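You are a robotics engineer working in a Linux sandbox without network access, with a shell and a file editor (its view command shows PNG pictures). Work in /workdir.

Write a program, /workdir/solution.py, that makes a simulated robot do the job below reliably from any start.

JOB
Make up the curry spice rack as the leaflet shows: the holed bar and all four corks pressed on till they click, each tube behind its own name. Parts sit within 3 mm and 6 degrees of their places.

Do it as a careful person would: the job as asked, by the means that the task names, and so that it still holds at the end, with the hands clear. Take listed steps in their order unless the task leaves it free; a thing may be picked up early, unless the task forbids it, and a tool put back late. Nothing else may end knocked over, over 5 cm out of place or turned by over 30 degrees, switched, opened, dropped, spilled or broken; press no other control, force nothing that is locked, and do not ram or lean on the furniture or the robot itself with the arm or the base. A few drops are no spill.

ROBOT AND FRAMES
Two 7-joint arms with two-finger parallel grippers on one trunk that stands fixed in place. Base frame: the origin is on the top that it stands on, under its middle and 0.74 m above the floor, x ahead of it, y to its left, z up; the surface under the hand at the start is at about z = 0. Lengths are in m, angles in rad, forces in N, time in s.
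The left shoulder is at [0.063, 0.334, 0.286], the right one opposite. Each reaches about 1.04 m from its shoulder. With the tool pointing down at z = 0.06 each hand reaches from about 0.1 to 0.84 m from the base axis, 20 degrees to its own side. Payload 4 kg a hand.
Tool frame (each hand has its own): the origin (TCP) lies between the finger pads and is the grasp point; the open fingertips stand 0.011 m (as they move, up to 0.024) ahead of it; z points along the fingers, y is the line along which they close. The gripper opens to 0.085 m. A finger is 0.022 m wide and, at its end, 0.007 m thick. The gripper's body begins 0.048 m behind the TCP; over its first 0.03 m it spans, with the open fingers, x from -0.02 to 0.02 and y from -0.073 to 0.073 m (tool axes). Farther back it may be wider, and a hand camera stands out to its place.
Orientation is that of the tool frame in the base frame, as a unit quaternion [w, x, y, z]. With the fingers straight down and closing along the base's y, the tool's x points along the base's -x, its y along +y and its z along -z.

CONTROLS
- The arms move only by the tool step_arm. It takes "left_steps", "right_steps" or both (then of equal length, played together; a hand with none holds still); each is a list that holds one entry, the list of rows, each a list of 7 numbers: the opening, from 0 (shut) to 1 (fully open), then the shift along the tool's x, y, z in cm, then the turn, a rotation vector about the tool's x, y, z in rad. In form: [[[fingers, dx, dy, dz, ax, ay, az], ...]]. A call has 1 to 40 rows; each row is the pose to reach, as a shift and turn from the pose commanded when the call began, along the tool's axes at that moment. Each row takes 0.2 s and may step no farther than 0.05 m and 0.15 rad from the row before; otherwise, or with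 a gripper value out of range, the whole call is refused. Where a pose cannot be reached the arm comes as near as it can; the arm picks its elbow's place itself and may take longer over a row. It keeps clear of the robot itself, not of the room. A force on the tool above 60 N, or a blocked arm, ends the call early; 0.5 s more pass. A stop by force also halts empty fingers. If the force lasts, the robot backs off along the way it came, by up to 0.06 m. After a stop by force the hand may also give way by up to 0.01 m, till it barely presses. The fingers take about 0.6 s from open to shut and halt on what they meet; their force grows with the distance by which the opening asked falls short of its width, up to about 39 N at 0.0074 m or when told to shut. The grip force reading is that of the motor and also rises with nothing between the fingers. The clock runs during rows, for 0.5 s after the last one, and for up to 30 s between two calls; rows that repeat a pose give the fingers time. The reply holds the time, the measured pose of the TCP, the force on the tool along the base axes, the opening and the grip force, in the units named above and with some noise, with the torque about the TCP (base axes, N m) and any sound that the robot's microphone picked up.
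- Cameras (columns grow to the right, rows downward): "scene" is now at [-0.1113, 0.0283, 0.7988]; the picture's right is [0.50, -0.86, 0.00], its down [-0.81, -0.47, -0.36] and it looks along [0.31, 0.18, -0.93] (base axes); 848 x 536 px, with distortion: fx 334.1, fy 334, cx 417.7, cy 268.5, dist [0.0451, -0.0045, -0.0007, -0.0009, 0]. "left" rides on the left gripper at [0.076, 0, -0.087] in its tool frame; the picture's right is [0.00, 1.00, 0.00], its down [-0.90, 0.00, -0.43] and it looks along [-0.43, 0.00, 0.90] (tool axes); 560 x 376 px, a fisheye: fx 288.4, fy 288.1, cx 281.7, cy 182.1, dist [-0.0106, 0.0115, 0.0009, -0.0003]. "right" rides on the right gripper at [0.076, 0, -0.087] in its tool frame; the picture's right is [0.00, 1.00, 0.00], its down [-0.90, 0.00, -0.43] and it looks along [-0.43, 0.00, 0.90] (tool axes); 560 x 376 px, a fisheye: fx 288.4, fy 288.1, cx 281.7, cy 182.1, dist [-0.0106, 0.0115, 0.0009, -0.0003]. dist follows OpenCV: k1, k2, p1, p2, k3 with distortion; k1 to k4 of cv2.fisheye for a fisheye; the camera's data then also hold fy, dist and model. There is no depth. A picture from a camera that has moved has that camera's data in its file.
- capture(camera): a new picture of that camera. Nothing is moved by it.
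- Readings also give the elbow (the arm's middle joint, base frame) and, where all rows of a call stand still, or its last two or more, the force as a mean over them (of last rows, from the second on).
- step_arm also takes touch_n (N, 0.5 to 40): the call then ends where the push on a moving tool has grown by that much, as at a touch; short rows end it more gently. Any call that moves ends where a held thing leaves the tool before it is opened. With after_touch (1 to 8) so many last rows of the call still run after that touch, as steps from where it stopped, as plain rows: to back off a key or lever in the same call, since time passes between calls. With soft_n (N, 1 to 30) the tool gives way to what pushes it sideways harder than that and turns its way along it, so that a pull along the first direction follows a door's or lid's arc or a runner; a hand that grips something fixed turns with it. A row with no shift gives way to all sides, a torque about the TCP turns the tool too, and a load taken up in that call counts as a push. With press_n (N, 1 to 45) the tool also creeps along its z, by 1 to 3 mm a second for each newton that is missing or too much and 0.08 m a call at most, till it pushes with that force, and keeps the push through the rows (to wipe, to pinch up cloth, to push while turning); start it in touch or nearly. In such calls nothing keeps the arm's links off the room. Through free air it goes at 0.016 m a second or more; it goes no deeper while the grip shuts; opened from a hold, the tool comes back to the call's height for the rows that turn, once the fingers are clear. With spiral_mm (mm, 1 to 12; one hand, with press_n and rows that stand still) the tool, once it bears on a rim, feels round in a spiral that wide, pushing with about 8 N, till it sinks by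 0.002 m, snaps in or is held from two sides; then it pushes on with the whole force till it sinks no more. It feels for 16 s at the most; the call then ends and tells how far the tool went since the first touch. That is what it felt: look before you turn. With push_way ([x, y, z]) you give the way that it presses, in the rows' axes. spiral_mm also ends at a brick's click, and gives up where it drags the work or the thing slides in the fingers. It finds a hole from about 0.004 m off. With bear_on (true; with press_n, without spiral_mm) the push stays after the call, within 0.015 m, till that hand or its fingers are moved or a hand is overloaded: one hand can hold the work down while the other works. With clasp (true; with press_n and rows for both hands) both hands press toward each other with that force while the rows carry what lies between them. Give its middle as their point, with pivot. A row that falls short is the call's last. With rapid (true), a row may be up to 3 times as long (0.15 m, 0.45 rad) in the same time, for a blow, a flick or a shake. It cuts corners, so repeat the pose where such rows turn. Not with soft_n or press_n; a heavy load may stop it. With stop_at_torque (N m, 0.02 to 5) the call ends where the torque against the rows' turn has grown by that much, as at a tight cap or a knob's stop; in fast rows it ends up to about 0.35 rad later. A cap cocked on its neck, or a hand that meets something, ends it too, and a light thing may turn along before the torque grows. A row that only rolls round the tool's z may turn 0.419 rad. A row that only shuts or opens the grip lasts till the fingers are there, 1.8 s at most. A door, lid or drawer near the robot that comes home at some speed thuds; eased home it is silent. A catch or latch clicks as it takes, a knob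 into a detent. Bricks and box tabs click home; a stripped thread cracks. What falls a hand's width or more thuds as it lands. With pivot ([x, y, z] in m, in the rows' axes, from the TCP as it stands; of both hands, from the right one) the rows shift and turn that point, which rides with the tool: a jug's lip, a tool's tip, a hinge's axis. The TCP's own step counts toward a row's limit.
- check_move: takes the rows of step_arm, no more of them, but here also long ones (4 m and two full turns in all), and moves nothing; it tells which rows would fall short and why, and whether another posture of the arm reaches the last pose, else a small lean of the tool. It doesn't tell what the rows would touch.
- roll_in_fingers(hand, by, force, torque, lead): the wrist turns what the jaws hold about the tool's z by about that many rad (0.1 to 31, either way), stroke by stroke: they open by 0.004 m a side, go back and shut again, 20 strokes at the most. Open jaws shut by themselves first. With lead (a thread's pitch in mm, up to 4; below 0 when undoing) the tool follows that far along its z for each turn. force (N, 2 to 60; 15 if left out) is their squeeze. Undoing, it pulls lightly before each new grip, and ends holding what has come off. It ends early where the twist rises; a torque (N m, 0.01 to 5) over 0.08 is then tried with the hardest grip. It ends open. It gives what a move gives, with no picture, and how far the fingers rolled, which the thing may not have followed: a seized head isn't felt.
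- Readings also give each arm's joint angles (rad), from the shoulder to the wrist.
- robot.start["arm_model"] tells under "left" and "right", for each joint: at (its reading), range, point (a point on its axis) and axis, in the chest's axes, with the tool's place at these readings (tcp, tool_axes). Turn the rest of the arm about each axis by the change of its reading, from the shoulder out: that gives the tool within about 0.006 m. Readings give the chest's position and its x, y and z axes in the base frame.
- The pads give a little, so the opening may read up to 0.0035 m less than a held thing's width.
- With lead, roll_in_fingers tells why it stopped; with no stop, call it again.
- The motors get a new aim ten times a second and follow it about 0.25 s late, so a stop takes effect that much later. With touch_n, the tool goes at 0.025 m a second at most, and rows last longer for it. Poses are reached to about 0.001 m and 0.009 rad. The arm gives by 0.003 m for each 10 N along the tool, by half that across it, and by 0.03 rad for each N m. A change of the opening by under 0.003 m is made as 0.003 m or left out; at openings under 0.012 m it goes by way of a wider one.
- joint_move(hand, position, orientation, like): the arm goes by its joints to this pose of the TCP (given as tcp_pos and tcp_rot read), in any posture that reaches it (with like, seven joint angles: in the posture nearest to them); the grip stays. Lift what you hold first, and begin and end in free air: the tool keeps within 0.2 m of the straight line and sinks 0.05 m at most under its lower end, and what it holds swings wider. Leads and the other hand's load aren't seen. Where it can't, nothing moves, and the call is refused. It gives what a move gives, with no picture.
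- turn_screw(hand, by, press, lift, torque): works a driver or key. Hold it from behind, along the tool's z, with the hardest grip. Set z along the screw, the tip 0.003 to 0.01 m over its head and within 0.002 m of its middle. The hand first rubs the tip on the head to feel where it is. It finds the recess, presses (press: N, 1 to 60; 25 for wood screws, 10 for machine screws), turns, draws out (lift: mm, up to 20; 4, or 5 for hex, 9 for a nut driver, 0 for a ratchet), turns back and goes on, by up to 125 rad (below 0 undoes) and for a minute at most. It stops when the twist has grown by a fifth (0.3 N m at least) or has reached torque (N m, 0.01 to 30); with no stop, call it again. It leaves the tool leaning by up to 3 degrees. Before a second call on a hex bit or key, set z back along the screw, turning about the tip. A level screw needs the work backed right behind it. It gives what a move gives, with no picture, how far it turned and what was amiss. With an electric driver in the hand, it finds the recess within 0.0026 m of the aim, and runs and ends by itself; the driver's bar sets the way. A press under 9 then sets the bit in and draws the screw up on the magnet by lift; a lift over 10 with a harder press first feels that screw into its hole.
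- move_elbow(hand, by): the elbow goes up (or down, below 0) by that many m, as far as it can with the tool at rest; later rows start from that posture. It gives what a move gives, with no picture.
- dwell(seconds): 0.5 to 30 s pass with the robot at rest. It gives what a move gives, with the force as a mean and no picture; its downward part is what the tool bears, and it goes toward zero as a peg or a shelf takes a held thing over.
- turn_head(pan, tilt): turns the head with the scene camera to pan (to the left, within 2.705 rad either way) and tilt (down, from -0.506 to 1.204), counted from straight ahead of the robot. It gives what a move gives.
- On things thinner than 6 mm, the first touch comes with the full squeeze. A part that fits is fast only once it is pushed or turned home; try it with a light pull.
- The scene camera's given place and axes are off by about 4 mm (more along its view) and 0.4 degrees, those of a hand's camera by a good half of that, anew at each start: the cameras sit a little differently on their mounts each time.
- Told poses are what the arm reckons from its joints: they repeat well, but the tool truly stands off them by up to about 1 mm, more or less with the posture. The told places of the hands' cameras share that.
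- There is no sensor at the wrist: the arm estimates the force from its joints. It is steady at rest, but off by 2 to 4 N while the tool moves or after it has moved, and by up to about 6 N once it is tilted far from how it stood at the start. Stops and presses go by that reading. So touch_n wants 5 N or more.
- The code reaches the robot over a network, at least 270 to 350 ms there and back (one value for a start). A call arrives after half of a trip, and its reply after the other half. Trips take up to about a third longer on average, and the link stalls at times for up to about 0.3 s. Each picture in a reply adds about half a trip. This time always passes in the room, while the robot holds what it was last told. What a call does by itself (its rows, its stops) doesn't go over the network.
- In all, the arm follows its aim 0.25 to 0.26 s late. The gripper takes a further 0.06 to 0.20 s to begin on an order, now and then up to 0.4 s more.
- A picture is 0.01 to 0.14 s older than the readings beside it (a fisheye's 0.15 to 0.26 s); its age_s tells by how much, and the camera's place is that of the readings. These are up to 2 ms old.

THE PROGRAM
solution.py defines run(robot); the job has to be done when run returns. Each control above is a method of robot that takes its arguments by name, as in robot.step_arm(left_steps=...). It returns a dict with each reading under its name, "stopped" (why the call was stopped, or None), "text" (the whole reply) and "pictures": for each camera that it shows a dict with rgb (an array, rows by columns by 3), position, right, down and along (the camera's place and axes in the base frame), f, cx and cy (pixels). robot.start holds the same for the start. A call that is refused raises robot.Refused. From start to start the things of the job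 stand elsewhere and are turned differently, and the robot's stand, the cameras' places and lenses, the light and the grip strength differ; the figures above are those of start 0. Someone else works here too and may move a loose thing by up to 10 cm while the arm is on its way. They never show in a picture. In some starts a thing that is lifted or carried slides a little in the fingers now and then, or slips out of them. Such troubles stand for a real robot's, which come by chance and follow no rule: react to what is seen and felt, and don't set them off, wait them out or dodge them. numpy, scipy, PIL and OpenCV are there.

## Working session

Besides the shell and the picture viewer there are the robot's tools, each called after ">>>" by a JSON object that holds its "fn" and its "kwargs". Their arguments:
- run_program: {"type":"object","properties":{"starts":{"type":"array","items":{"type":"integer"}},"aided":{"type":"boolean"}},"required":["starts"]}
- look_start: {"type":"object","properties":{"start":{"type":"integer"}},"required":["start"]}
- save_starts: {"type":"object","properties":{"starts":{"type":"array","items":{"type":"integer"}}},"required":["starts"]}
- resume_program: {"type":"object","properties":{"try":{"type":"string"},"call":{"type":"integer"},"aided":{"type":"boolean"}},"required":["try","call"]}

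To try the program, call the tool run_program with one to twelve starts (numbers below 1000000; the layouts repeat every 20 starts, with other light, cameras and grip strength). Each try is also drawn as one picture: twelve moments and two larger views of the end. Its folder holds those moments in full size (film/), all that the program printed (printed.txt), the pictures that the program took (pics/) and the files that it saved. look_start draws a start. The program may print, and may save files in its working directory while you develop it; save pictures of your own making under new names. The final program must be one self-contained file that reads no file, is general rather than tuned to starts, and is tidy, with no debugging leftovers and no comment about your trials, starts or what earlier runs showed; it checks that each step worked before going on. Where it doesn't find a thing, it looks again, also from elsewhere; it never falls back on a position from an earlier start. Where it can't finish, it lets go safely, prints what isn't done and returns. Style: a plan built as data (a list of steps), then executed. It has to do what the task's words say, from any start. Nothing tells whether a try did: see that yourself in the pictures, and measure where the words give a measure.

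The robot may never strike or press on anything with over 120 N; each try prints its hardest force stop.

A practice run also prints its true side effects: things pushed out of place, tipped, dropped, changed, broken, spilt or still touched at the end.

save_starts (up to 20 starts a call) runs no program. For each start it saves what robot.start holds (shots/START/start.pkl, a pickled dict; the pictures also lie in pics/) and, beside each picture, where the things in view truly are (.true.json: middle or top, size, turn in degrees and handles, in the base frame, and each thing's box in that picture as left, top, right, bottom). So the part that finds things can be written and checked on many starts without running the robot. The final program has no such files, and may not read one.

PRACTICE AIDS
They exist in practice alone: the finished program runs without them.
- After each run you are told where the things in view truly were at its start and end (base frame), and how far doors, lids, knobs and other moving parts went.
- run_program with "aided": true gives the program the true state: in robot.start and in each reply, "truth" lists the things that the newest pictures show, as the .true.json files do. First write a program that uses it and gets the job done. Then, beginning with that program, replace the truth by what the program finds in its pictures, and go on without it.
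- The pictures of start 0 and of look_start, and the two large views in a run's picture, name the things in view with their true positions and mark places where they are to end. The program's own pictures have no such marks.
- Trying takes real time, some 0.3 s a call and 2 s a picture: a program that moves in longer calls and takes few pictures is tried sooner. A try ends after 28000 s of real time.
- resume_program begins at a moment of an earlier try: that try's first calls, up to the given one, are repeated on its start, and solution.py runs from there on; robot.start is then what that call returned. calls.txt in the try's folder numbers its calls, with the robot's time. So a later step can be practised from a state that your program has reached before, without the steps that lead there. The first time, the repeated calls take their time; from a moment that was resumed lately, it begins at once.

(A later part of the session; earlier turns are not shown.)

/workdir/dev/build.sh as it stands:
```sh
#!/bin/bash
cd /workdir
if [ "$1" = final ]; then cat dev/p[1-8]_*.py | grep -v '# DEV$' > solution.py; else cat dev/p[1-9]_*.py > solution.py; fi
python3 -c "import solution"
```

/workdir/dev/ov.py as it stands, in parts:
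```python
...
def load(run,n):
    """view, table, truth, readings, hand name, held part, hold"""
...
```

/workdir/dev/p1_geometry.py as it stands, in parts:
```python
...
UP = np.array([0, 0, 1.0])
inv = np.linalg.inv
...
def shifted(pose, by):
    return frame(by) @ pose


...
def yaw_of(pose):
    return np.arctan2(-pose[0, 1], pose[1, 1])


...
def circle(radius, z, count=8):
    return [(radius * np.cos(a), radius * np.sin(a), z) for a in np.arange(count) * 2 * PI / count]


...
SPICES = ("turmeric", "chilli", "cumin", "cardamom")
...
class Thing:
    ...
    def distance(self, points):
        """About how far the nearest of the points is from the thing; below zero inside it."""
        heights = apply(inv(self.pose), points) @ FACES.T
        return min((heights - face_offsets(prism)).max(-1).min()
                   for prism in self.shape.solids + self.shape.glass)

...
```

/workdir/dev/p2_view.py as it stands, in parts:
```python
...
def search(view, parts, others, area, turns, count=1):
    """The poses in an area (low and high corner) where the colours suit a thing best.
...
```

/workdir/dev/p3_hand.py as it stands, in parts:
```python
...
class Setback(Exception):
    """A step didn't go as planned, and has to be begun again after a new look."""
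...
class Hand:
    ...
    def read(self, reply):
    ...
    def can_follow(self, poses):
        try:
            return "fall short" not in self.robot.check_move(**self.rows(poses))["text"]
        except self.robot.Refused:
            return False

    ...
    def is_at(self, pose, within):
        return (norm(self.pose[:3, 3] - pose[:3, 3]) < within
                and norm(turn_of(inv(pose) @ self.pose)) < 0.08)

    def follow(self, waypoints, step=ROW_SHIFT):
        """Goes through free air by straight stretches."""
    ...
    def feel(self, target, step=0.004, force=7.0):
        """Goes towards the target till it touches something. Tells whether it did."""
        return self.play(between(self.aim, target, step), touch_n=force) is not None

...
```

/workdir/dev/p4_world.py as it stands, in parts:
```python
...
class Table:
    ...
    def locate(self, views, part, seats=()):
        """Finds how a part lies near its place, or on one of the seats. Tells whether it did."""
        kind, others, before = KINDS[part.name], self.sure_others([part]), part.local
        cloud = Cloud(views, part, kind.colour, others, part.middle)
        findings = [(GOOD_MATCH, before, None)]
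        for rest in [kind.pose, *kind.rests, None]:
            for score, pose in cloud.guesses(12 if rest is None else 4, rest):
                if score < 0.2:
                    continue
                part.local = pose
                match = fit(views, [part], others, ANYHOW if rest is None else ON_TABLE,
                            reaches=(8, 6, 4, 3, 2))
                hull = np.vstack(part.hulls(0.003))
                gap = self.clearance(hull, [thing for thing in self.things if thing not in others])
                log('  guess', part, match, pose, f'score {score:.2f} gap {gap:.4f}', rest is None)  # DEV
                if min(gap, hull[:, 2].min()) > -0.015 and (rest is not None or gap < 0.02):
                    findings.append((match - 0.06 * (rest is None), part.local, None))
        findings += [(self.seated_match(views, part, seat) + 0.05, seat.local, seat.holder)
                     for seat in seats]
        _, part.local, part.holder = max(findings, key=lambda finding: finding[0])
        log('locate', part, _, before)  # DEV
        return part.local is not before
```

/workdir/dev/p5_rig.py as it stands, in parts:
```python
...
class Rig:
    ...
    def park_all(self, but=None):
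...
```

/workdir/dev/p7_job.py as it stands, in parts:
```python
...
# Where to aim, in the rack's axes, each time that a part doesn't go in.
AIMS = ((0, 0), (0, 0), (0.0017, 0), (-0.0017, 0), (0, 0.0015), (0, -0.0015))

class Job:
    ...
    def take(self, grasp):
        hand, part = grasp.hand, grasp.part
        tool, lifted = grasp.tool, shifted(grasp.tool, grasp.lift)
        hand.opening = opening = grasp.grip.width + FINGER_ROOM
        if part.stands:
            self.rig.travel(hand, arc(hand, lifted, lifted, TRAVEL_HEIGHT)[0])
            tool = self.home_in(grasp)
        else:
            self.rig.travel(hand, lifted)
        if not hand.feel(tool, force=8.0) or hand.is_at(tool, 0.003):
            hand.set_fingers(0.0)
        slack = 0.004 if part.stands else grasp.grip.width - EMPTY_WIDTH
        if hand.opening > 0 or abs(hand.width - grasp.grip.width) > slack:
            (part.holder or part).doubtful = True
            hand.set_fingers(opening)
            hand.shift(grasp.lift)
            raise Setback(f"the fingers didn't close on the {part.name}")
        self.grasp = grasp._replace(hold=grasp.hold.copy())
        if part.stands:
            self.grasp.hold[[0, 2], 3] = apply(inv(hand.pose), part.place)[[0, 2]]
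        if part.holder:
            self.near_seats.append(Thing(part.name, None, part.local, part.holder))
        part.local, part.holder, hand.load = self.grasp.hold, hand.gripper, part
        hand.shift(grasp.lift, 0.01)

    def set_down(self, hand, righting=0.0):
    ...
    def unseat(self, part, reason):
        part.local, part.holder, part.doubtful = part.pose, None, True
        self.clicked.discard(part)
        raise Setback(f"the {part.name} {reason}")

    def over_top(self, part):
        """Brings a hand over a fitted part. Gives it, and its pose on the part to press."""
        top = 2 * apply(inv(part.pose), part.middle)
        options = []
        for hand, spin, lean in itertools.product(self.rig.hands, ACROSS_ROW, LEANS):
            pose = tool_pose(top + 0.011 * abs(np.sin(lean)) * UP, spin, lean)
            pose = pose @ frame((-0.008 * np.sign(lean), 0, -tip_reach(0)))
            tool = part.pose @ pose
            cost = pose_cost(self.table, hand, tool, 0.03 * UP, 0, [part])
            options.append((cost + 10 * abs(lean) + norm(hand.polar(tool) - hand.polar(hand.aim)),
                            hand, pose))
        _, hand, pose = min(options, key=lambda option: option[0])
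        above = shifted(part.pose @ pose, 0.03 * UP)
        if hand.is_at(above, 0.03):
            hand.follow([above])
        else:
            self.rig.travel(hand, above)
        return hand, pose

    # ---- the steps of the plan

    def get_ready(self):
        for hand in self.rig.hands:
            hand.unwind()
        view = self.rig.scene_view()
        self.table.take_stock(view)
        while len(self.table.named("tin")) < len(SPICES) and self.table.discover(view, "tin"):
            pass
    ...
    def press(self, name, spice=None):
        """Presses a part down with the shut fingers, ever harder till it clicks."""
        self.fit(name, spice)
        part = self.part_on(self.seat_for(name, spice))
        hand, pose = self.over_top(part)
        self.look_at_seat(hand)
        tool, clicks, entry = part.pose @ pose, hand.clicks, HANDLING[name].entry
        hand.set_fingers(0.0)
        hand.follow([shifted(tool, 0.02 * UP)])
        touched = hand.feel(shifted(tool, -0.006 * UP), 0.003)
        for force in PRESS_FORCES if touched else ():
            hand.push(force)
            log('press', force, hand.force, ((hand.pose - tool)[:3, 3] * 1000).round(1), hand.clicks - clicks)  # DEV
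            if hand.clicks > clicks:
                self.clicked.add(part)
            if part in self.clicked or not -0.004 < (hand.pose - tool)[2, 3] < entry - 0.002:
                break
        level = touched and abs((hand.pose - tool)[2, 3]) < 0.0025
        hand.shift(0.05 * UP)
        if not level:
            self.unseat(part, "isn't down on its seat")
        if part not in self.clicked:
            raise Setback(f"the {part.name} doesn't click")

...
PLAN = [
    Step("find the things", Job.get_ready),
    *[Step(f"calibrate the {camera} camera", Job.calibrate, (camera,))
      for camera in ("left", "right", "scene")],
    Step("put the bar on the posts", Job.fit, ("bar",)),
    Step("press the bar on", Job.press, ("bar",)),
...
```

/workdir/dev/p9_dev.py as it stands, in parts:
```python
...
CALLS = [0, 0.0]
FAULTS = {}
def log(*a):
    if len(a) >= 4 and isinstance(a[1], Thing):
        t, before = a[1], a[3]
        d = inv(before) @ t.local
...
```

>>> {"fn": "run_program", "kwargs": {"starts": [0,2,3,4,5,6,7,8,9], "aided": true}}

```text
start 0: the program ran to its end; ended at 663 s after 323 calls; force stops 0; side effects: none; picture: runs/011_start0/film.png
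truly, at the start (base frame, m): spice rack middle [0.104, 0.158, 0.04], turned -80.0 degrees; turmeric tube middle [0.156, -0.136, 0.063], turned -116.0 degrees; chilli tube middle [0.203, -0.043, 0.063], turned -116.0 degrees; cumin tube middle [0.133, -0.183, 0.063], turned -116.0 degrees; cardamom tube middle [0.18, -0.09, 0.063], turned -116.0 degrees; holed bar middle [0.241, 0.369, 0.006], turned 168.0 degrees; cork stopper middle [0.197, 0.167, 0.013], turned -166.0 degrees; cork stopper middle [0.288, 0.159, 0.013], turned -63.0 degrees; cork stopper middle [0.204, 0.074, 0.013], turned -134.0 degrees; cork stopper middle [0.286, 0.235, 0.013], turned -91.0 degrees; chilli storage tin middle [0.504, 0.53, 0.06], turned -94.0 degrees; leaflet middle [0.475, 0.104, 0.133], turned -87.0 degrees; turmeric storage tin middle [0.513, 0.65, 0.06], turned -85.0 degrees; cumin storage tin middle [0.501, -0.23, 0.06], turned -96.0 degrees; filling block middle [0.168, -0.113, 0.015], turned -116.0 degrees
truly, at the end (base frame, m): spice rack middle [0.104, 0.16, 0.04], turned -80.0 degrees; turmeric tube middle [0.096, 0.216, 0.07], turned -79.0 degrees; chilli tube middle [0.101, 0.179, 0.07], turned -80.0 degrees; cumin tube middle [0.108, 0.141, 0.07], turned 100.0 degrees; cardamom tube middle [0.115, 0.103, 0.07], turned -80.0 degrees; holed bar middle [0.104, 0.16, 0.076], turned 100.0 degrees; cork stopper middle [0.197, 0.167, 0.013], turned -166.0 degrees; cork stopper middle [0.096, 0.216, 0.127], turned -83.0 degrees; cork stopper middle [0.204, 0.074, 0.013], turned -134.0 degrees; cork stopper middle [0.286, 0.235, 0.013], turned -91.0 degrees
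200 SETBACK the cork isn't down on its seat
241 SETBACK the right hand didn't get through: the arm fell short
254 SETBACK the right hand didn't get through: the arm fell short
267 SETBACK the right hand didn't get through: the arm fell short
280 SETBACK the right hand didn't get through: the arm fell short
293 SETBACK the right hand didn't get through: the arm fell short
306 SETBACK the right hand didn't get through: the arm fell short
319 SETBACK the right hand didn't get through: the arm fell short
Stopped, as the right hand didn't get through: the arm fell short. Not done: press a cork on the turmeric tube; put a cork on the chilli tube; press a cork on the chilli tube; put a cork on the cumin tube; press a cork on the cumin tube; put a cork on the cardamom tube; press a cork on the cardamom tube; take the hands clear
323 VERDICT BAD [  0.    2.    0.7   0.9   1.5   1.9  37.6  75.6 113.6] snaps 2 cpu 31

start 2: the program ran to its end; ended at 609 s after 296 calls; force stops 0; side effects: none; picture: runs/011_start2/film.png
truly, at the start (base frame, m): spice rack middle [0.307, 0.115, 0.04], turned -90.0 degrees; turmeric tube middle [0.381, -0.208, 0.063], turned -57.0 degrees; chilli tube middle [0.325, -0.121, 0.063], turned -57.0 degrees; cumin tube middle [0.409, -0.252, 0.063], turned -57.0 degrees; cardamom tube middle [0.353, -0.165, 0.063], turned -57.0 degrees; holed bar middle [0.37, 0.369, 0.006], turned 11.0 degrees; cork stopper middle [0.18, 0.066, 0.013], turned 61.0 degrees; cork stopper middle [0.343, 0.265, 0.013], turned -104.0 degrees; cork stopper middle [0.213, 0.229, 0.013], turned -169.0 degrees; cork stopper middle [0.428, 0.186, 0.013], turned -40.0 degrees; chilli storage tin middle [0.654, 0.48, 0.06], turned -94.0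 degrees; leaflet middle [0.622, 0.121, 0.133], turned -87.0 degrees; cumin storage tin middle [0.651, -0.28, 0.06], turned -96.0 degrees; filling block middle [0.367, -0.187, 0.015], turned -57.0 degrees; turmeric storage tin middle [0.663, 0.6, 0.06], turned -85.0 degrees; cardamom storage tin middle [0.652, -0.4, 0.06], turned -96.0 degrees
truly, at the end (base frame, m): spice rack middle [0.308, 0.115, 0.04], turned -90.0 degrees; turmeric tube middle [0.308, 0.173, 0.07], turned -89.0 degrees; chilli tube middle [0.307, 0.134, 0.07], turned -90.0 degrees; cumin tube middle [0.308, 0.096, 0.07], turned -90.0 degrees; cardamom tube middle [0.308, 0.058, 0.07], turned -90.0 degrees; holed bar middle [0.308, 0.115, 0.076], turned -90.0 degrees; cork stopper middle [0.307, 0.134, 0.127], turned 46.0 degrees; cork stopper middle [0.308, 0.058, 0.127], turned 136.0 degrees; cork stopper middle [0.308, 0.096, 0.127], turned 162.0 degrees; cork stopper middle [0.308, 0.173, 0.127], turned -55.0 degrees
The rack is made up: the bar and the four corks have clicked.
296 VERDICT OK [0.  1.1 1.1 0.5 0.5 1.  1.  0.  0. ] snaps 5 cpu 38

start 3: the program ran to its end; ended at 618 s after 297 calls; force stops 0; side effects: none; picture: runs/011_start3/film.png
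truly, at the start (base frame, m): spice rack middle [0.35, -0.024, 0.04], turned 114.0 degrees; turmeric tube middle [0.209, -0.238, 0.063], turned -80.0 degrees; chilli tube middle [0.191, -0.136, 0.063], turned -80.0 degrees; cumin tube middle [0.217, -0.29, 0.063], turned -80.0 degrees; cardamom tube middle [0.2, -0.187, 0.063], turned -80.0 degrees; holed bar middle [0.318, 0.281, 0.006], turned -80.0 degrees; cork stopper middle [0.42, 0.172, 0.013], turned 90.0 degrees; cork stopper middle [0.144, 0.245, 0.013], turned 125.0 degrees; cork stopper middle [0.18, 0.035, 0.013], turned -143.0 degrees; cork stopper middle [0.153, 0.11, 0.013], turned -93.0 degrees; leaflet middle [0.63, 0.035, 0.133], turned -90.0 degrees; cumin storage tin middle [0.651, -0.38, 0.06], turned -96.0 degrees; cardamom storage tin middle [0.652, -0.5, 0.06], turned -96.0 degrees; chilli storage tin middle [0.654, 0.38, 0.06], turned -94.0 degrees; filling block middle [0.204, -0.213, 0.015], turned -80.0 degrees
truly, at the end (base frame, m): spice rack middle [0.35, -0.024, 0.04], turned 114.0 degrees; turmeric tube middle [0.373, -0.077, 0.07], turned 114.0 degrees; chilli tube middle [0.359, -0.042, 0.07], turned 114.0 degrees; cumin tube middle [0.343, -0.007, 0.07], turned 113.0 degrees; cardamom tube middle [0.328, 0.027, 0.07], turned 115.0 degrees; holed bar middle [0.35, -0.024, 0.076], turned -66.0 degrees; cork stopper middle [0.373, -0.077, 0.127], turned 69.0 degrees; cork stopper middle [0.328, 0.027, 0.127], turned -110.0 degrees; cork stopper middle [0.359, -0.042, 0.127], turned -119.0 degrees; cork stopper middle [0.343, -0.007, 0.127], turned -115.0 degrees
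The rack is made up: the bar and the four corks have clicked.
297 VERDICT OK [0.  1.1 1.5 1.  1.7 0.9 1.4 0.8 1.6] snaps 5 cpu 38

start 4: the program ran to its end; ended at 651 s after 313 calls; force stops 0; side effects: none; picture: runs/011_start4/film.png
truly, at the start (base frame, m): spice rack middle [0.141, 0.022, 0.04], turned -96.0 degrees; turmeric tube middle [0.262, -0.246, 0.063], turned -123.0 degrees; chilli tube middle [0.319, -0.159, 0.063], turned -123.0 degrees; cumin tube middle [0.234, -0.29, 0.063], turned -123.0 degrees; cardamom tube middle [0.291, -0.203, 0.063], turned -123.0 degrees; holed bar middle [0.252, 0.22, 0.006], turned -85.0 degrees; cork stopper middle [0.045, -0.081, 0.013], turned 53.0 degrees; cork stopper middle [0.056, 0.2, 0.013], turned 98.0 degrees; cork stopper middle [0.345, 0.165, 0.013], turned -116.0 degrees; cork stopper middle [0.282, -0.039, 0.013], turned -30.0 degrees; cumin storage tin middle [0.501, -0.38, 0.06], turned -96.0 degrees; cardamom storage tin middle [0.502, -0.5, 0.06], turned -96.0 degrees; leaflet middle [0.484, 0.004, 0.133], turned -89.0 degrees; filling block middle [0.277, -0.225, 0.015], turned -123.0 degrees; chilli storage tin middle [0.504, 0.38, 0.06], turned -94.0 degrees
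truly, at the end (base frame, m): spice rack middle [0.141, 0.022, 0.04], turned -96.0 degrees; turmeric tube middle [0.147, 0.078, 0.07], turned -96.0 degrees; chilli tube middle [0.143, 0.04, 0.07], turned -96.0 degrees; cumin tube middle [0.139, 0.003, 0.07], turned -96.0 degrees; cardamom tube middle [0.135, -0.035, 0.07], turned -97.0 degrees; holed bar middle [0.141, 0.022, 0.076], turned -96.0 degrees; cork stopper middle [0.135, -0.035, 0.127], turned 62.0 degrees; cork stopper middle [0.139, 0.003, 0.127], turned -44.0 degrees; cork stopper middle [0.143, 0.04, 0.127], turned -48.0 degrees; cork stopper middle [0.147, 0.078, 0.127], turned -35.0 degrees
The rack is made up: the bar and the four corks have clicked.
313 VERDICT OK [0.  0.9 1.  0.5 0.6 0.7 0.9 0.1 0.3] snaps 5 cpu 36

start 5: the program ran to its end; ended at 600 s after 307 calls; force stops 0; side effects: none; picture: runs/011_start5/film.png
truly, at the start (base frame, m): spice rack middle [0.354, 0.029, 0.04], turned -47.0 degrees; turmeric tube middle [0.237, -0.253, 0.063], turned -125.0 degrees; chilli tube middle [0.297, -0.168, 0.063], turned -125.0 degrees; cumin tube middle [0.208, -0.296, 0.063], turned -125.0 degrees; cardamom tube middle [0.267, -0.21, 0.063], turned -125.0 degrees; holed bar middle [0.403, 0.256, 0.006], turned -87.0 degrees; cork stopper middle [0.177, 0.048, 0.013], turned -97.0 degrees; cork stopper middle [0.317, 0.205, 0.013], turned -15.0 degrees; cork stopper middle [0.462, 0.234, 0.013], turned -82.0 degrees; cork stopper middle [0.466, 0.16, 0.013], turned 175.0 degrees; leaflet middle [0.61, 0.019, 0.133], turned -90.0 degrees; filling block middle [0.252, -0.232, 0.015], turned -125.0 degrees; cumin storage tin middle [0.651, -0.33, 0.06],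 turned -96.0 degrees; chilli storage tin middle [0.654, 0.43, 0.06], turned -94.0 degrees
truly, at the end (base frame, m): spice rack middle [0.355, 0.029, 0.04], turned -47.0 degrees; turmeric tube middle [0.316, 0.071, 0.07], turned -42.0 degrees; chilli tube middle [0.342, 0.043, 0.07], turned -53.0 degrees; cumin tube middle [0.368, 0.015, 0.07], turned -40.0 degrees; cardamom tube middle [0.394, -0.013, 0.07], turned -46.0 degrees; holed bar middle [0.355, 0.029, 0.076], turned -47.0 degrees; cork stopper middle [0.316, 0.071, 0.127], turned -68.0 degrees; cork stopper middle [0.394, -0.013, 0.127], turned -17.0 degrees; cork stopper middle [0.342, 0.043, 0.127], turned -85.0 degrees; cork stopper middle [0.368, 0.015, 0.127], turned 174.0 degrees
50 SETBACK things round the bar are no longer as they were
The rack is made up: the bar and the four corks have clicked.
307 VERDICT OK [0.  0.6 0.5 0.5 0.6 0.3 0.1 0.1 0.3] snaps 5 cpu 37

start 6: the program ran to its end; ended at 600 s after 287 calls; force stops 0; side effects: none; picture: runs/011_start6/film.png
truly, at the start (base frame, m): spice rack middle [0.342, 0.0, 0.04], turned 37.0 degrees; turmeric tube middle [0.274, -0.266, 0.063], turned -127.0 degrees; chilli tube middle [0.337, -0.183, 0.063], turned -127.0 degrees; cumin tube middle [0.242, -0.307, 0.063], turned -127.0 degrees; cardamom tube middle [0.305, -0.224, 0.063], turned -127.0 degrees; holed bar middle [0.372, 0.252, 0.006], turned -87.0 degrees; cork stopper middle [0.179, 0.154, 0.013], turned 77.0 degrees; cork stopper middle [0.304, 0.201, 0.013], turned 51.0 degrees; cork stopper middle [0.17, 0.214, 0.013], turned -59.0 degrees; cork stopper middle [0.199, 0.082, 0.013], turned -82.0 degrees; cumin storage tin middle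 [0.651, -0.38, 0.06], turned -96.0 degrees; filling block middle [0.29, -0.245, 0.015], turned -127.0 degrees; leaflet middle [0.597, 0.023, 0.133], turned -84.0 degrees; cardamom storage tin middle [0.652, -0.5, 0.06], turned -96.0 degrees; chilli storage tin middle [0.654, 0.38, 0.06], turned -94.0 degrees
truly, at the end (base frame, m): spice rack middle [0.342, 0.001, 0.04], turned 37.0 degrees; turmeric tube middle [0.297, -0.032, 0.07], turned 37.0 degrees; chilli tube middle [0.327, -0.01, 0.07], turned 36.0 degrees; cumin tube middle [0.358, 0.013, 0.07], turned 44.0 degrees; cardamom tube middle [0.388, 0.035, 0.07], turned 32.0 degrees; holed bar middle [0.342, 0.001, 0.076], turned -144.0 degrees; cork stopper middle [0.327, -0.01, 0.127], turned 39.0 degrees; cork stopper middle [0.358, 0.013, 0.127], turned 23.0 degrees; cork stopper middle [0.388, 0.035, 0.127], turned -97.0 degrees; cork stopper middle [0.297, -0.032, 0.127], turned -105.0 degrees
The rack is made up: the bar and the four corks have clicked.
287 VERDICT OK [0.  1.5 0.7 1.1 0.8 1.4 0.5 1.  0.6] snaps 5 cpu 38

start 7: the program ran to its end; ended at 608 s after 294 calls; force stops 0; side effects: none; picture: runs/011_start7/film.png
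truly, at the start (base frame, m): spice rack middle [0.221, -0.012, 0.04], turned -82.0 degrees; turmeric tube middle [0.212, -0.35, 0.063], turned -117.0 degrees; chilli tube middle [0.259, -0.257, 0.063], turned -117.0 degrees; cumin tube middle [0.189, -0.396, 0.063], turned -117.0 degrees; cardamom tube middle [0.236, -0.303, 0.063], turned -117.0 degrees; holed bar middle [0.356, -0.076, 0.006], turned -62.0 degrees; cork stopper middle [0.041, 0.215, 0.013], turned -2.0 degrees; cork stopper middle [0.189, 0.161, 0.013], turned -132.0 degrees; cork stopper middle [0.29, 0.164, 0.013], turned 32.0 degrees; cork stopper middle [0.128, -0.006, 0.013], turned 171.0 degrees; leaflet middle [0.577, -0.143, 0.133], turned -93.0 degrees; cumin storage tin middle [0.601, -0.43, 0.06], turned -96.0 degrees; filling block middle [0.224, -0.326, 0.015], turned -117.0 degrees; cardamom storage tin middle [0.602, -0.55, 0.06], turned -96.0 degrees; chilli storage tin middle [0.604, 0.33, 0.06], turned -94.0 degrees
truly, at the end (base frame, m): spice rack middle [0.221, -0.012, 0.04], turned -82.0 degrees; turmeric tube middle [0.213, 0.044, 0.07], turned -81.0 degrees; chilli tube middle [0.218, 0.007, 0.07], turned -81.0 degrees; cumin tube middle [0.224, -0.031, 0.07], turned -83.0 degrees; cardamom tube middle [0.23, -0.069, 0.07], turned -73.0 degrees; holed bar middle [0.221, -0.012, 0.076], turned -81.0 degrees; cork stopper middle [0.224, -0.031, 0.127], turned -127.0 degrees; cork stopper middle [0.218, 0.007, 0.127], turned -137.0 degrees; cork stopper middle [0.213, 0.044, 0.127], turned 56.0 degrees; cork stopper middle [0.23, -0.069, 0.127], turned -121.0 degrees
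The rack is made up: the bar and the four corks have clicked.
294 VERDICT OK [0.  0.7 0.6 0.6 1.3 0.5 0.4 0.4 1.2] snaps 5 cpu 34

start 8: the program ran to its end; ended at 633 s after 297 calls; force stops 0; side effects: none; picture: runs/011_start8/film.png
truly, at the start (base frame, m): spice rack middle [0.234, 0.087, 0.04], turned -163.0 degrees; turmeric tube middle [0.414, -0.297, 0.063], turned -85.0 degrees; chilli tube middle [0.404, -0.193, 0.063], turned -85.0 degrees; cumin tube middle [0.419, -0.349, 0.063], turned -85.0 degrees; cardamom tube middle [0.409, -0.245, 0.063], turned -85.0 degrees; holed bar middle [0.323, 0.269, 0.006], turned -96.0 degrees; cork stopper middle [0.093, 0.216, 0.013], turned -130.0 degrees; cork stopper middle [0.291, -0.03, 0.013], turned -100.0 degrees; cork stopper middle [0.326, -0.123, 0.013], turned 10.0 degrees; cork stopper middle [0.211, -0.072, 0.013], turned 112.0 degrees; leaflet middle [0.548, 0.101, 0.133], turned -91.0 degrees; filling block middle [0.411, -0.271, 0.015], turned -85.0 degrees; cumin storage tin middle [0.651, -0.38, 0.06], turned -96.0 degrees; cardamom storage tin middle [0.652, -0.5, 0.06], turned -96.0 degrees; chilli storage tin middle [0.654, 0.38, 0.06], turned -94.0 degrees
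truly, at the end (base frame, m): spice rack middle [0.235, 0.087, 0.04], turned -163.0 degrees; turmeric tube middle [0.29, 0.103, 0.07], turned -163.0 degrees; chilli tube middle [0.253, 0.093, 0.07], turned -154.0 degrees; cumin tube middle [0.217, 0.082, 0.07], turned -173.0 degrees; cardamom tube middle [0.181, 0.07, 0.07], turned -164.0 degrees; holed bar middle [0.235, 0.087, 0.076], turned -163.0 degrees; cork stopper middle [0.181, 0.07, 0.127], turned 2.0 degrees; cork stopper middle [0.253, 0.093, 0.127], turned -97.0 degrees; cork stopper middle [0.29, 0.103, 0.127], turned 28.0 degrees; cork stopper middle [0.217, 0.082, 0.127], turned 110.0 degrees
170 SETBACK things round the cork are no longer as they were
The rack is made up: the bar and the four corks have clicked.
297 VERDICT OK [0.  1.  0.7 0.8 0.8 0.8 0.5 0.6 0.6] snaps 5 cpu 41

start 9: the program ran to its end; ended at 581 s after 290 calls; force stops 0; side effects: none; picture: runs/011_start9/film.png
truly, at the start (base frame, m): spice rack middle [0.244, 0.138, 0.04], turned -84.0 degrees; turmeric tube middle [0.222, -0.211, 0.063], turned -106.0 degrees; chilli tube middle [0.252, -0.111, 0.063], turned -106.0 degrees; cumin tube middle [0.208, -0.261, 0.063], turned -106.0 degrees; cardamom tube middle [0.237, -0.161, 0.063], turned -106.0 degrees; holed bar middle [0.345, 0.22, 0.006], turned -99.0 degrees; cork stopper middle [0.088, 0.005, 0.013], turned -65.0 degrees; cork stopper middle [0.328, 0.008, 0.013], turned -99.0 degrees; cork stopper middle [0.176, -0.026, 0.013], turned -171.0 degrees; cork stopper middle [0.106, 0.098, 0.013], turned 111.0 degrees; leaflet middle [0.553, 0.164, 0.133], turned -96.0 degrees; cumin storage tin middle [0.601, -0.28, 0.06], turned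 -96.0 degrees; cardamom storage tin middle [0.602, -0.4, 0.06], turned -96.0 degrees; filling block middle [0.23, -0.186, 0.015], turned -106.0 degrees; chilli storage tin middle [0.604, 0.48, 0.06], turned -94.0 degrees
truly, at the end (base frame, m): spice rack middle [0.245, 0.138, 0.04], turned -85.0 degrees; turmeric tube middle [0.239, 0.195, 0.07], turned -84.0 degrees; chilli tube middle [0.243, 0.157, 0.07], turned -84.0 degrees; cumin tube middle [0.247, 0.119, 0.07], turned -85.0 degrees; cardamom tube middle [0.25, 0.082, 0.07], turned -85.0 degrees; holed bar middle [0.245, 0.138, 0.076], turned -85.0 degrees; cork stopper middle [0.25, 0.082, 0.127], turned -159.0 degrees; cork stopper middle [0.243, 0.157, 0.127], turned -108.0 degrees; cork stopper middle [0.239, 0.195, 0.127], turned -165.0 degrees; cork stopper middle [0.247, 0.119, 0.127], turned 102.0 degrees
The rack is made up: the bar and the four corks have clicked.
290 VERDICT OK [0.  1.2 0.6 0.6 0.9 1.1 0.4 0.4 0.8] snaps 5 cpu 36
```

```bash
cd /workdir; cat > dev/lg.sh <<'E'
#!/bin/bash
# lg.sh run from to
awk -F'[][ ]' -v a=$2 -v b=$3 '$2>=a && $2<=b' /workdir/runs/$1/log.txt | grep -vE "guess|refine (tin|leaflet|block)${4:+|$4}" | cut -c1-170
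E
chmod +x dev/lg.sh; dev/lg.sh 011_start0 170 241 "refine"; python3 - <<'E'
import sys;sys.path.append('/workdir/dev')
from ov import *
out=[]
for run in sorted(glob.glob('/workdir/runs/01[01]*')):
    seen={};y0={}
    for f in sorted(glob.glob(run+'/cap*.pkl')):
        l,o=pickle.load(open(f,'rb'));h=list(o['pictures'])[0]
        for t in o['truth']: y0.setdefault(t['name'],t['yaw'])
        H=[t for t in l['state']['things'] if t[2]=='hand' and t[0] in SPICES]
        if H and H[0][0] not in seen and h!='scene':
            n=H[0][0];seen[n]=1
            t=[t for t in o['truth'] if t['name']==n+' tube'][0]
            out.append((round(np.degrees(yaw_of(inv(l['state']['hold'])))),round(t['yaw']-y0[t['name']]-np.degrees(yaw_of(load(run,int(f[-7:-4]))[5].pose))+y0[t['name']]),round(l[h+'_gripper_width']*1e4)))
print(sorted(out))
E
```

```text
[171 379s]   seat cardamom q=0.82 at [0.114 0.101 0.07 ] d=[ 0.4 -0.1  0.2] r=[-0.  0. -0.] ERR [-0.6 -1.1 -0.3] yaw -0.1 tilt 0/0.0
[171 379s] STEP put a cork on the turmeric tube
[174 388s] grasp left 3.41 [-0.76  0.39  0.04  0.11  0.34] [-1.34  0.23  0.15  0.34  0.34]
[186 413s] held cork q=0.92 at [0.154 0.223 0.165] d=[-0.2  0.3  0.2] r=[-0.  -0.1  0. ] ERR [-0.3  0.4  0.3] yaw 4.1 tilt 0/0.2 [0.92 0.81 0.11 0.06 0.21]
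[188 415s] held cork q=0.90 at [0.155 0.224 0.163] d=[-0.2  0.2 -0. ] r=[-0.  -0.1  0. ] ERR [ 0.   0.4 -0.4] yaw 4.2 tilt 0/0.2 [0.9  0.79 0.15 0.14 0.28]
[190 421s] short 1.4 True [-1.2  0.3  2.2]
[193 424s]   seat cork q=0.91 at [0.095 0.215 0.127] d=[0.1 0.2 0. ] r=[-0.  0.  0.] ERR [-0.   0.9 -1. ] yaw 3.8 tilt 0/0.0
[193 424s] STEP press a cork on the turmeric tube
[199 433s] HEARD snap
[199 433s] press 15 [-1.3  0.5 13.8] [-0.5 -0.4 -3. ] 1
[200 435s] SETBACK the cork isn't down on its seat
[209 456s] CHECK right hand would fall short: row 5, 6 (row 5: the arm would meet the other arm; short by 0.001 m and 0.419 rad; another posture of the arm reaches the la
[210 456s] CHECK right hand would fall short: row 5, 6 (row 5: the arm would meet the other arm; short by 0.001 m and 0.419 rad; no clear posture reaches the last pose fr
[211 456s] CHECK right hand would fall short: row 5, 6 (row 5: the arm would meet the other arm; short by 0.0 m and 0.419 rad; no clear posture reaches the last pose from
[213 456s] CHECK right hand would fall short: row 5, 6, 7, 8, 9, 10 (row 5: the arm would meet the other arm; short by 0.0 m and 0.401 rad; another posture of the arm rea
[214 456s]   seat cork q=0.83 at [0.095 0.213 0.127] d=[ 0.6 -1.2 -0.1] r=[-0.  0.  0.] ERR [ 0.4 -0.6 -0.1] yaw 3.7 tilt 0/0.0
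[214 456s] locate cork q=0.94 at [0.196 0.166 0.022] d=[ 101.6  -52.  -104.4] r=[-15.8  -7.7 135.1] ERR [-1.3 -1.3  9.2] yaw 42.5 tilt 0/13.7
[223 477s]   seat cork q=0.64 at [0.095 0.214 0.128] d=[-0.1 -0.4  0.6] r=[ 0.  0. -0.] ERR [-0.3  0.3  0.6] yaw 3.7 tilt 0/0.0
[223 477s] locate cork q=0.69 at [0.095 0.215 0.127] d=[-196.4 -162.7   92.4] r=[ 13.8  -3.5 -55.4] ERR [-0.2  0.7  0. ] yaw 3.7 tilt 0/0.0
[234 516s] press 15 [-0.1  1.2 15.8] [-0.5  2.1 -0.5] 0
[235 518s] press 20 [-0.2  1.4 20.4] [-1.1  2.  -0.8] 0
[236 520s] press 25 [-0.7  1.  25.1] [-1.   2.8 -0.6] 0
[237 521s] press 30 [-0.5 -0.4 29.9] [-1.6  3.  -0.9] 0
[238 523s] press 35 [-0.4 -1.8 34.9] [-1.5  3.  -1. ] 0
[239 525s] press 40 [-0.2 -3.4 40.1] [-1.5  3.1 -1.1] 0
[240 526s] press 45 [-0.1 -4.8 45.1] [-1.6  3.2 -1.1] 0
[241 528s] SETBACK the right hand didn't get through: the arm fell short
[(-180, 0, 248), (-180, 0, 248), (-150, -4, 248), (-30, 0, 248), (0, -10, 245), (0, -6, 248), (0, -1, 248), (0, -1, 248), (0, -1, 248), (0, 0, 248), (0, 0, 248), (0, 0, 248), (0, 0, 248), (0, 0, 248), (0, 0, 248), (0, 0, 248), (0, 0, 248), (0, 0, 248), (0, 0, 248), (0, 0, 249), (0, 0, 249), (0, 0, 250), (0, 0, 250), (0, 5, 249), (0, 6, 249), (0, 9, 248), (30, 0, 250), (30, 1, 250), (180, -6, 248), (180, -1, 248), (180, 0, 248), (180, 0, 248), (180, 0, 248), (180, 0, 248), (180, 0, 248), (180, 0, 248), (180, 0, 248), (180, 0, 248), (180, 0, 248), (180, 0, 248), (180, 0, 248), (180, 1, 248), (180, 1, 248), (180, 1, 248), (180, 6, 248), (180, 7, 248), (180, 8, 248), (180, 9, 248)]
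```

```bash
cd /workdir; python3 - <<'E'
p='dev/p7_job.py';s=open(p).read()
old=s[s.index("        _, hand, pose = min(options, key=lambda option: option[0])"):s.index("    # ---- the steps of the plan")]
s=s.replace(old,'''        for cost, hand, pose in sorted(options, key=lambda option: option[0])[:20]:
            tool = part.pose @ pose
            above = shifted(tool, 0.03 * UP)
            self.rig.park_all(but=hand)
            way = [above] if hand.is_at(above, 0.03) else self.rig.way(hand, above)
            if np.isfinite(cost) and hand.can_follow(way + [tool, shifted(tool, 0.05 * UP)]):
                hand.follow(way)
                return hand, pose
        raise Setback(f"no hand can press the {part.name}")

''')
s=s.replace('''        self.clicked.discard(part)
        raise Setback(f"the {part.name} {reason}")''','''        raise Setback(f"the {part.name} {reason}")''')
s=s.replace('''        part.local, part.holder, hand.load = self.grasp.hold, hand.gripper, part
''','''        part.local, part.holder, hand.load = self.grasp.hold, hand.gripper, part
        self.clicked.discard(part)
''')
s=s.replace('''        level = touched and abs((hand.pose - tool)[2, 3]) < 0.0025
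''','''        level = touched and -0.005 < (hand.pose - tool)[2, 3] < 0.0025
''').replace("not -0.004 < (hand.pose - tool)[2, 3] < entry","not -0.005 < (hand.pose - tool)[2, 3] < entry").replace("touched = hand.feel(shifted(tool, -0.006 * UP), 0.003)","touched = hand.feel(shifted(tool, -0.008 * UP), 0.003)")
open(p,'w').write(s)
p='dev/p4_world.py';s=open(p).read()
s=s.replace('''                if min(gap, hull[:, 2].min()) > -0.015 and (rest is not None or gap < 0.02):
''','''                twin = any(thing.name == part.name and thing.distance(hull) < -0.003
                           for thing in others)
                if (min(gap, hull[:, 2].min()) > -0.015 and not twin
                        and (rest is not None or gap < 0.02)):
''')
open(p,'w').write(s)
E
grep -h "press 15" runs/011_*/log.txt | awk '{print $(NF-1)}' | tr '\n' ' '; echo; grep -h "short" runs/011_*/log.txt | grep -v -e CHECK -e SETB | awk '{print $4}' | tr '\n' ' '; echo; grep -h "  seat" runs/011_*/log.txt | awk '{print substr($4,1,2) substr($5,4)}' | sort | tr '\n' ' '; echo;  grep -h " held" runs/011_*/log.txt | awk '{print substr($5,4) substr($4,1,2) }' | sort | head -20| tr '\n' ' '
```

```text
-0.4] ] -0.5] -0.6] -0.6] -0.7] -0.5] -0.5] -0.4] 0.3] 0.8] -0.3] -0.3] 0.8] -0.2] 0.8] ] 0.5] 0.5] ] 0.8] -0.2] 0.7] 1.2] -0.4] -0.3] 0.4] 0.7] 0.4] -0.5] 0.3] -0.6] -0.6] 0.3] ] 0.5] -0.5] 0.6] 0.7] ] 0.1] -0.1] 0.9] 0.9] -0.1] -0.1] 0.8] 0.8] 0.1] 
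0.9 0.4 -0.0 0.5 0.6 1.4 1.2 0.3 1.5 0.1 66.8 66.9 0.6 1.7 2.0 -0.1 1.8 0.6 0.5 0.0 67.4 0.5 0.5 1.9 1.1 1.6 2.5 1.3 0.4 0.8 67.3 67.8 68.5 0.0 1.1 1.5 1.8 1.5 1.7 0.5 1.3 1.0 67.8 0.4 67.8 0.7 0.7 1.2 0.9 1.3 1.7 1.4 1.1 1.1 1.1 1.4 0.4 2.0 1.6 0.7 0.7 0.6 0.9 0.2 0.8 0.4 0.1 1.5 0.5 -0.1 0.2 0.5 -0.2 0.1 1.0 0.8 2.7 1.1 0.8 0.1 1.0 1.0 1.7 1.6 2.2 0.6 
ba.92 ba.94 ba.95 ba.95 ba.95 ba.96 ba.97 ba.97 ba.98 ca.61 ca.67 ca.75 ca.75 ca.77 ca.78 ca.82 ca.83 ca.85 ch.65 ch.71 ch.72 ch.74 ch.78 ch.78 ch.79 ch.84 ch.85 co.63 co.64 co.69 co.70 co.71 co.74 co.74 co.75 co.76 co.78 co.78 co.78 co.79 co.79 co.80 co.80 co.81 co.83 co.83 co.83 co.84 co.85 co.85 co.86 co.86 co.86 co.88 co.88 co.88 co.89 co.89 co.89 co.89 co.91 co.93 cu.65 cu.70 cu.72 cu.72 cu.73 cu.73 cu.78 cu.80 cu.80 tu.73 tu.73 tu.74 tu.75 tu.78 tu.79 tu.80 tu.81 tu.88 
.69co .70ca .71ca .71ca .72ca .72ca .72cu .73ca .75ca .75ca .75co .76ca .76co .77co .77co .77co .77co .77cu .78co .79co 
```

```bash
cd /workdir; grep -B2 -E "short 6[0-9]\." runs/011_*/log.txt | cut -c10-150 | sed 's/log.txt//'
```

```text
start2/-[156 332s] refine rack q=0.80 at [0.308 0.115 0.04 ] d=[0.1 0.1 0. ] r=[0. 0. 0.] ERR [1.  0.4 0. ] yaw -0.1 tilt 0/0.0
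start2/-[156 332s] held cardamom q=0.70 at [0.368 0.058 0.16 ] d=[-0.4 -1.   1. ] r=[-0.2 -0.2 -0. ] ERR [-0.4 -1.1 -1.3] yaw -0.0 til
start2/:[158 337s] short 66.8 True [1.2 0.7 2.6]
start2/-[161 340s] refine rack q=0.83 at [0.308 0.115 0.04 ] d=[-0.  -0.4  0. ] r=[ 0.  0. -0.] ERR [ 1. -0.  0.] yaw -0.1 tilt 0/0.0
start2/-[161 340s] held cardamom q=0.71 at [0.368 0.059 0.162] d=[-0.9 -0.6  0.3] r=[-0.1 -0.4 -0. ] ERR [-0.6 -0.4 -0.9] yaw -0.2 til
start2/:[163 346s] short 66.9 True [-0.1  0.9 -0.7]

start3/-[136 300s] refine rack q=0.90 at [ 0.351 -0.025  0.04 ] d=[-0.   0.2  0. ] r=[0.  0.  0.1] ERR [ 0.7 -0.5  0. ] yaw -0.4 tilt 
start3/-[136 300s] held cumin q=0.92 at [ 0.289 -0.031  0.163] d=[ 0.3 -0.9 -0.1] r=[-0.3  0.   0. ] ERR [-0.4  0.7 -0.4] yaw -0.7 til
start3/:[138 306s] short 67.4 True [-1.2  1.   0.8]

start4/-[139 300s] refine rack q=0.88 at [0.141 0.021 0.04 ] d=[ 0.4 -0.3  0. ] r=[ 0.  0. -0.] ERR [-0.5 -0.8 -0. ] yaw -0.1 tilt 0/0
start4/-[139 300s] held cumin q=0.88 at [ 0.198 -0.004  0.162] d=[ 0.1  0.7 -0.6] r=[-0.3 -0.2 -0. ] ERR [-0.9  0.7  0.5] yaw -0.2 til
start4/:[141 305s] short 67.3 True [-0.4 -0.9  0.1]
start4/-[144 308s] refine rack q=0.86 at [0.14  0.021 0.04 ] d=[-0.  -0.1  0. ] r=[ 0.   0.  -0.1] ERR [-0.5 -0.9 -0. ] yaw -0.2 tilt 
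start4/-[144 308s] held cumin q=0.87 at [ 0.198 -0.004  0.162] d=[-0.1  1.1 -0.7] r=[-0.3 -0.1 -0. ] ERR [-0.7  0.2  0.7] yaw -0.2 til
start4/:[146 314s] short 67.8 True [-0.9 -0.5 -0.6]
start4/-[149 316s] refine rack q=0.86 at [0.14  0.021 0.04 ] d=[-0.3  0.1  0. ] r=[0.  0.  0.1] ERR [-0.8 -0.9 -0. ] yaw -0.1 tilt 0/0
start4/-[149 316s] held cumin q=0.85 at [ 0.198 -0.004  0.161] d=[ 0.1  1.2 -0.3] r=[-0.3 -0.2 -0. ] ERR [-0.2  0.6 -0.2] yaw -0.2 til
start4/:[151 322s] short 68.5 True [ 0.7  0.  -0.2]

start5/-[143 293s] refine rack q=0.78 at [0.355 0.029 0.04 ] d=[0.1 0.3 0. ] r=[0.  0.  0.1] ERR [ 0.8 -0.4  0. ] yaw 0.0 tilt 0/0.0
start5/-[143 293s] held cumin q=0.72 at [ 0.324 -0.026  0.161] d=[-0.6 -0.8 -0.6] r=[ 0.2  0.4 -0. ] ERR [-0.4 -0.3 -0.3] yaw -7.2 til
start5/:[145 298s] short 67.8 True [-0.7 -0.3  1.1]

start5/-[171 351s] refine rack q=0.77 at [0.355 0.028 0.04 ] d=[-0.  -0.3  0. ] r=[0. 0. 0.] ERR [-0.4 -0.5  0. ] yaw 0.1 tilt 0/0.0
start5/-[171 351s] held cardamom q=0.81 at [ 0.35  -0.055  0.161] d=[-0.7  0.5 -0.9] r=[ 0.1  0.1 -0. ] ERR [-0.5 -0.6  0. ] yaw -0.3 
start5/:[173 356s] short 67.8 True [ 0.6 -0.7  1.3]
```

```bash
cd /workdir; python3 - <<'E'
p='dev/p7_job.py';s=open(p).read()
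s=s.replace("AIMS = ((0, 0), (0, 0), (0.0017, 0), (-0.0017, 0), (0, 0.0015), (0, -0.0015))",
"AIMS = [(0, 0)] * 2 + [circle(0.0015, 0, 6)[k][:2] for k in (0, 2, 4, 3, 5, 1)]")
open(p,'w').write(s)
p='dev/p9_dev.py';s=open(p).read()
s=s.replace("FAULTS = {}\n","FAULTS = {}\nKEEP = ''\nPLAN = [x for i, x in enumerate(PLAN) if i < 4 or __import__('re').search(KEEP, x.words)]\n")
open(p,'w').write(s)
E
cat > dev/cfg.sh <<'E'
#!/bin/bash
cd /workdir; sed -i "s/^FAULTS = .*/FAULTS = dict($1)/; s/^KEEP = .*/KEEP = '$2'/" dev/p9_dev.py; dev/build.sh
E
chmod +x dev/cfg.sh; dev/cfg.sh "bar=4" "bar"
```

```text
(no output)
```

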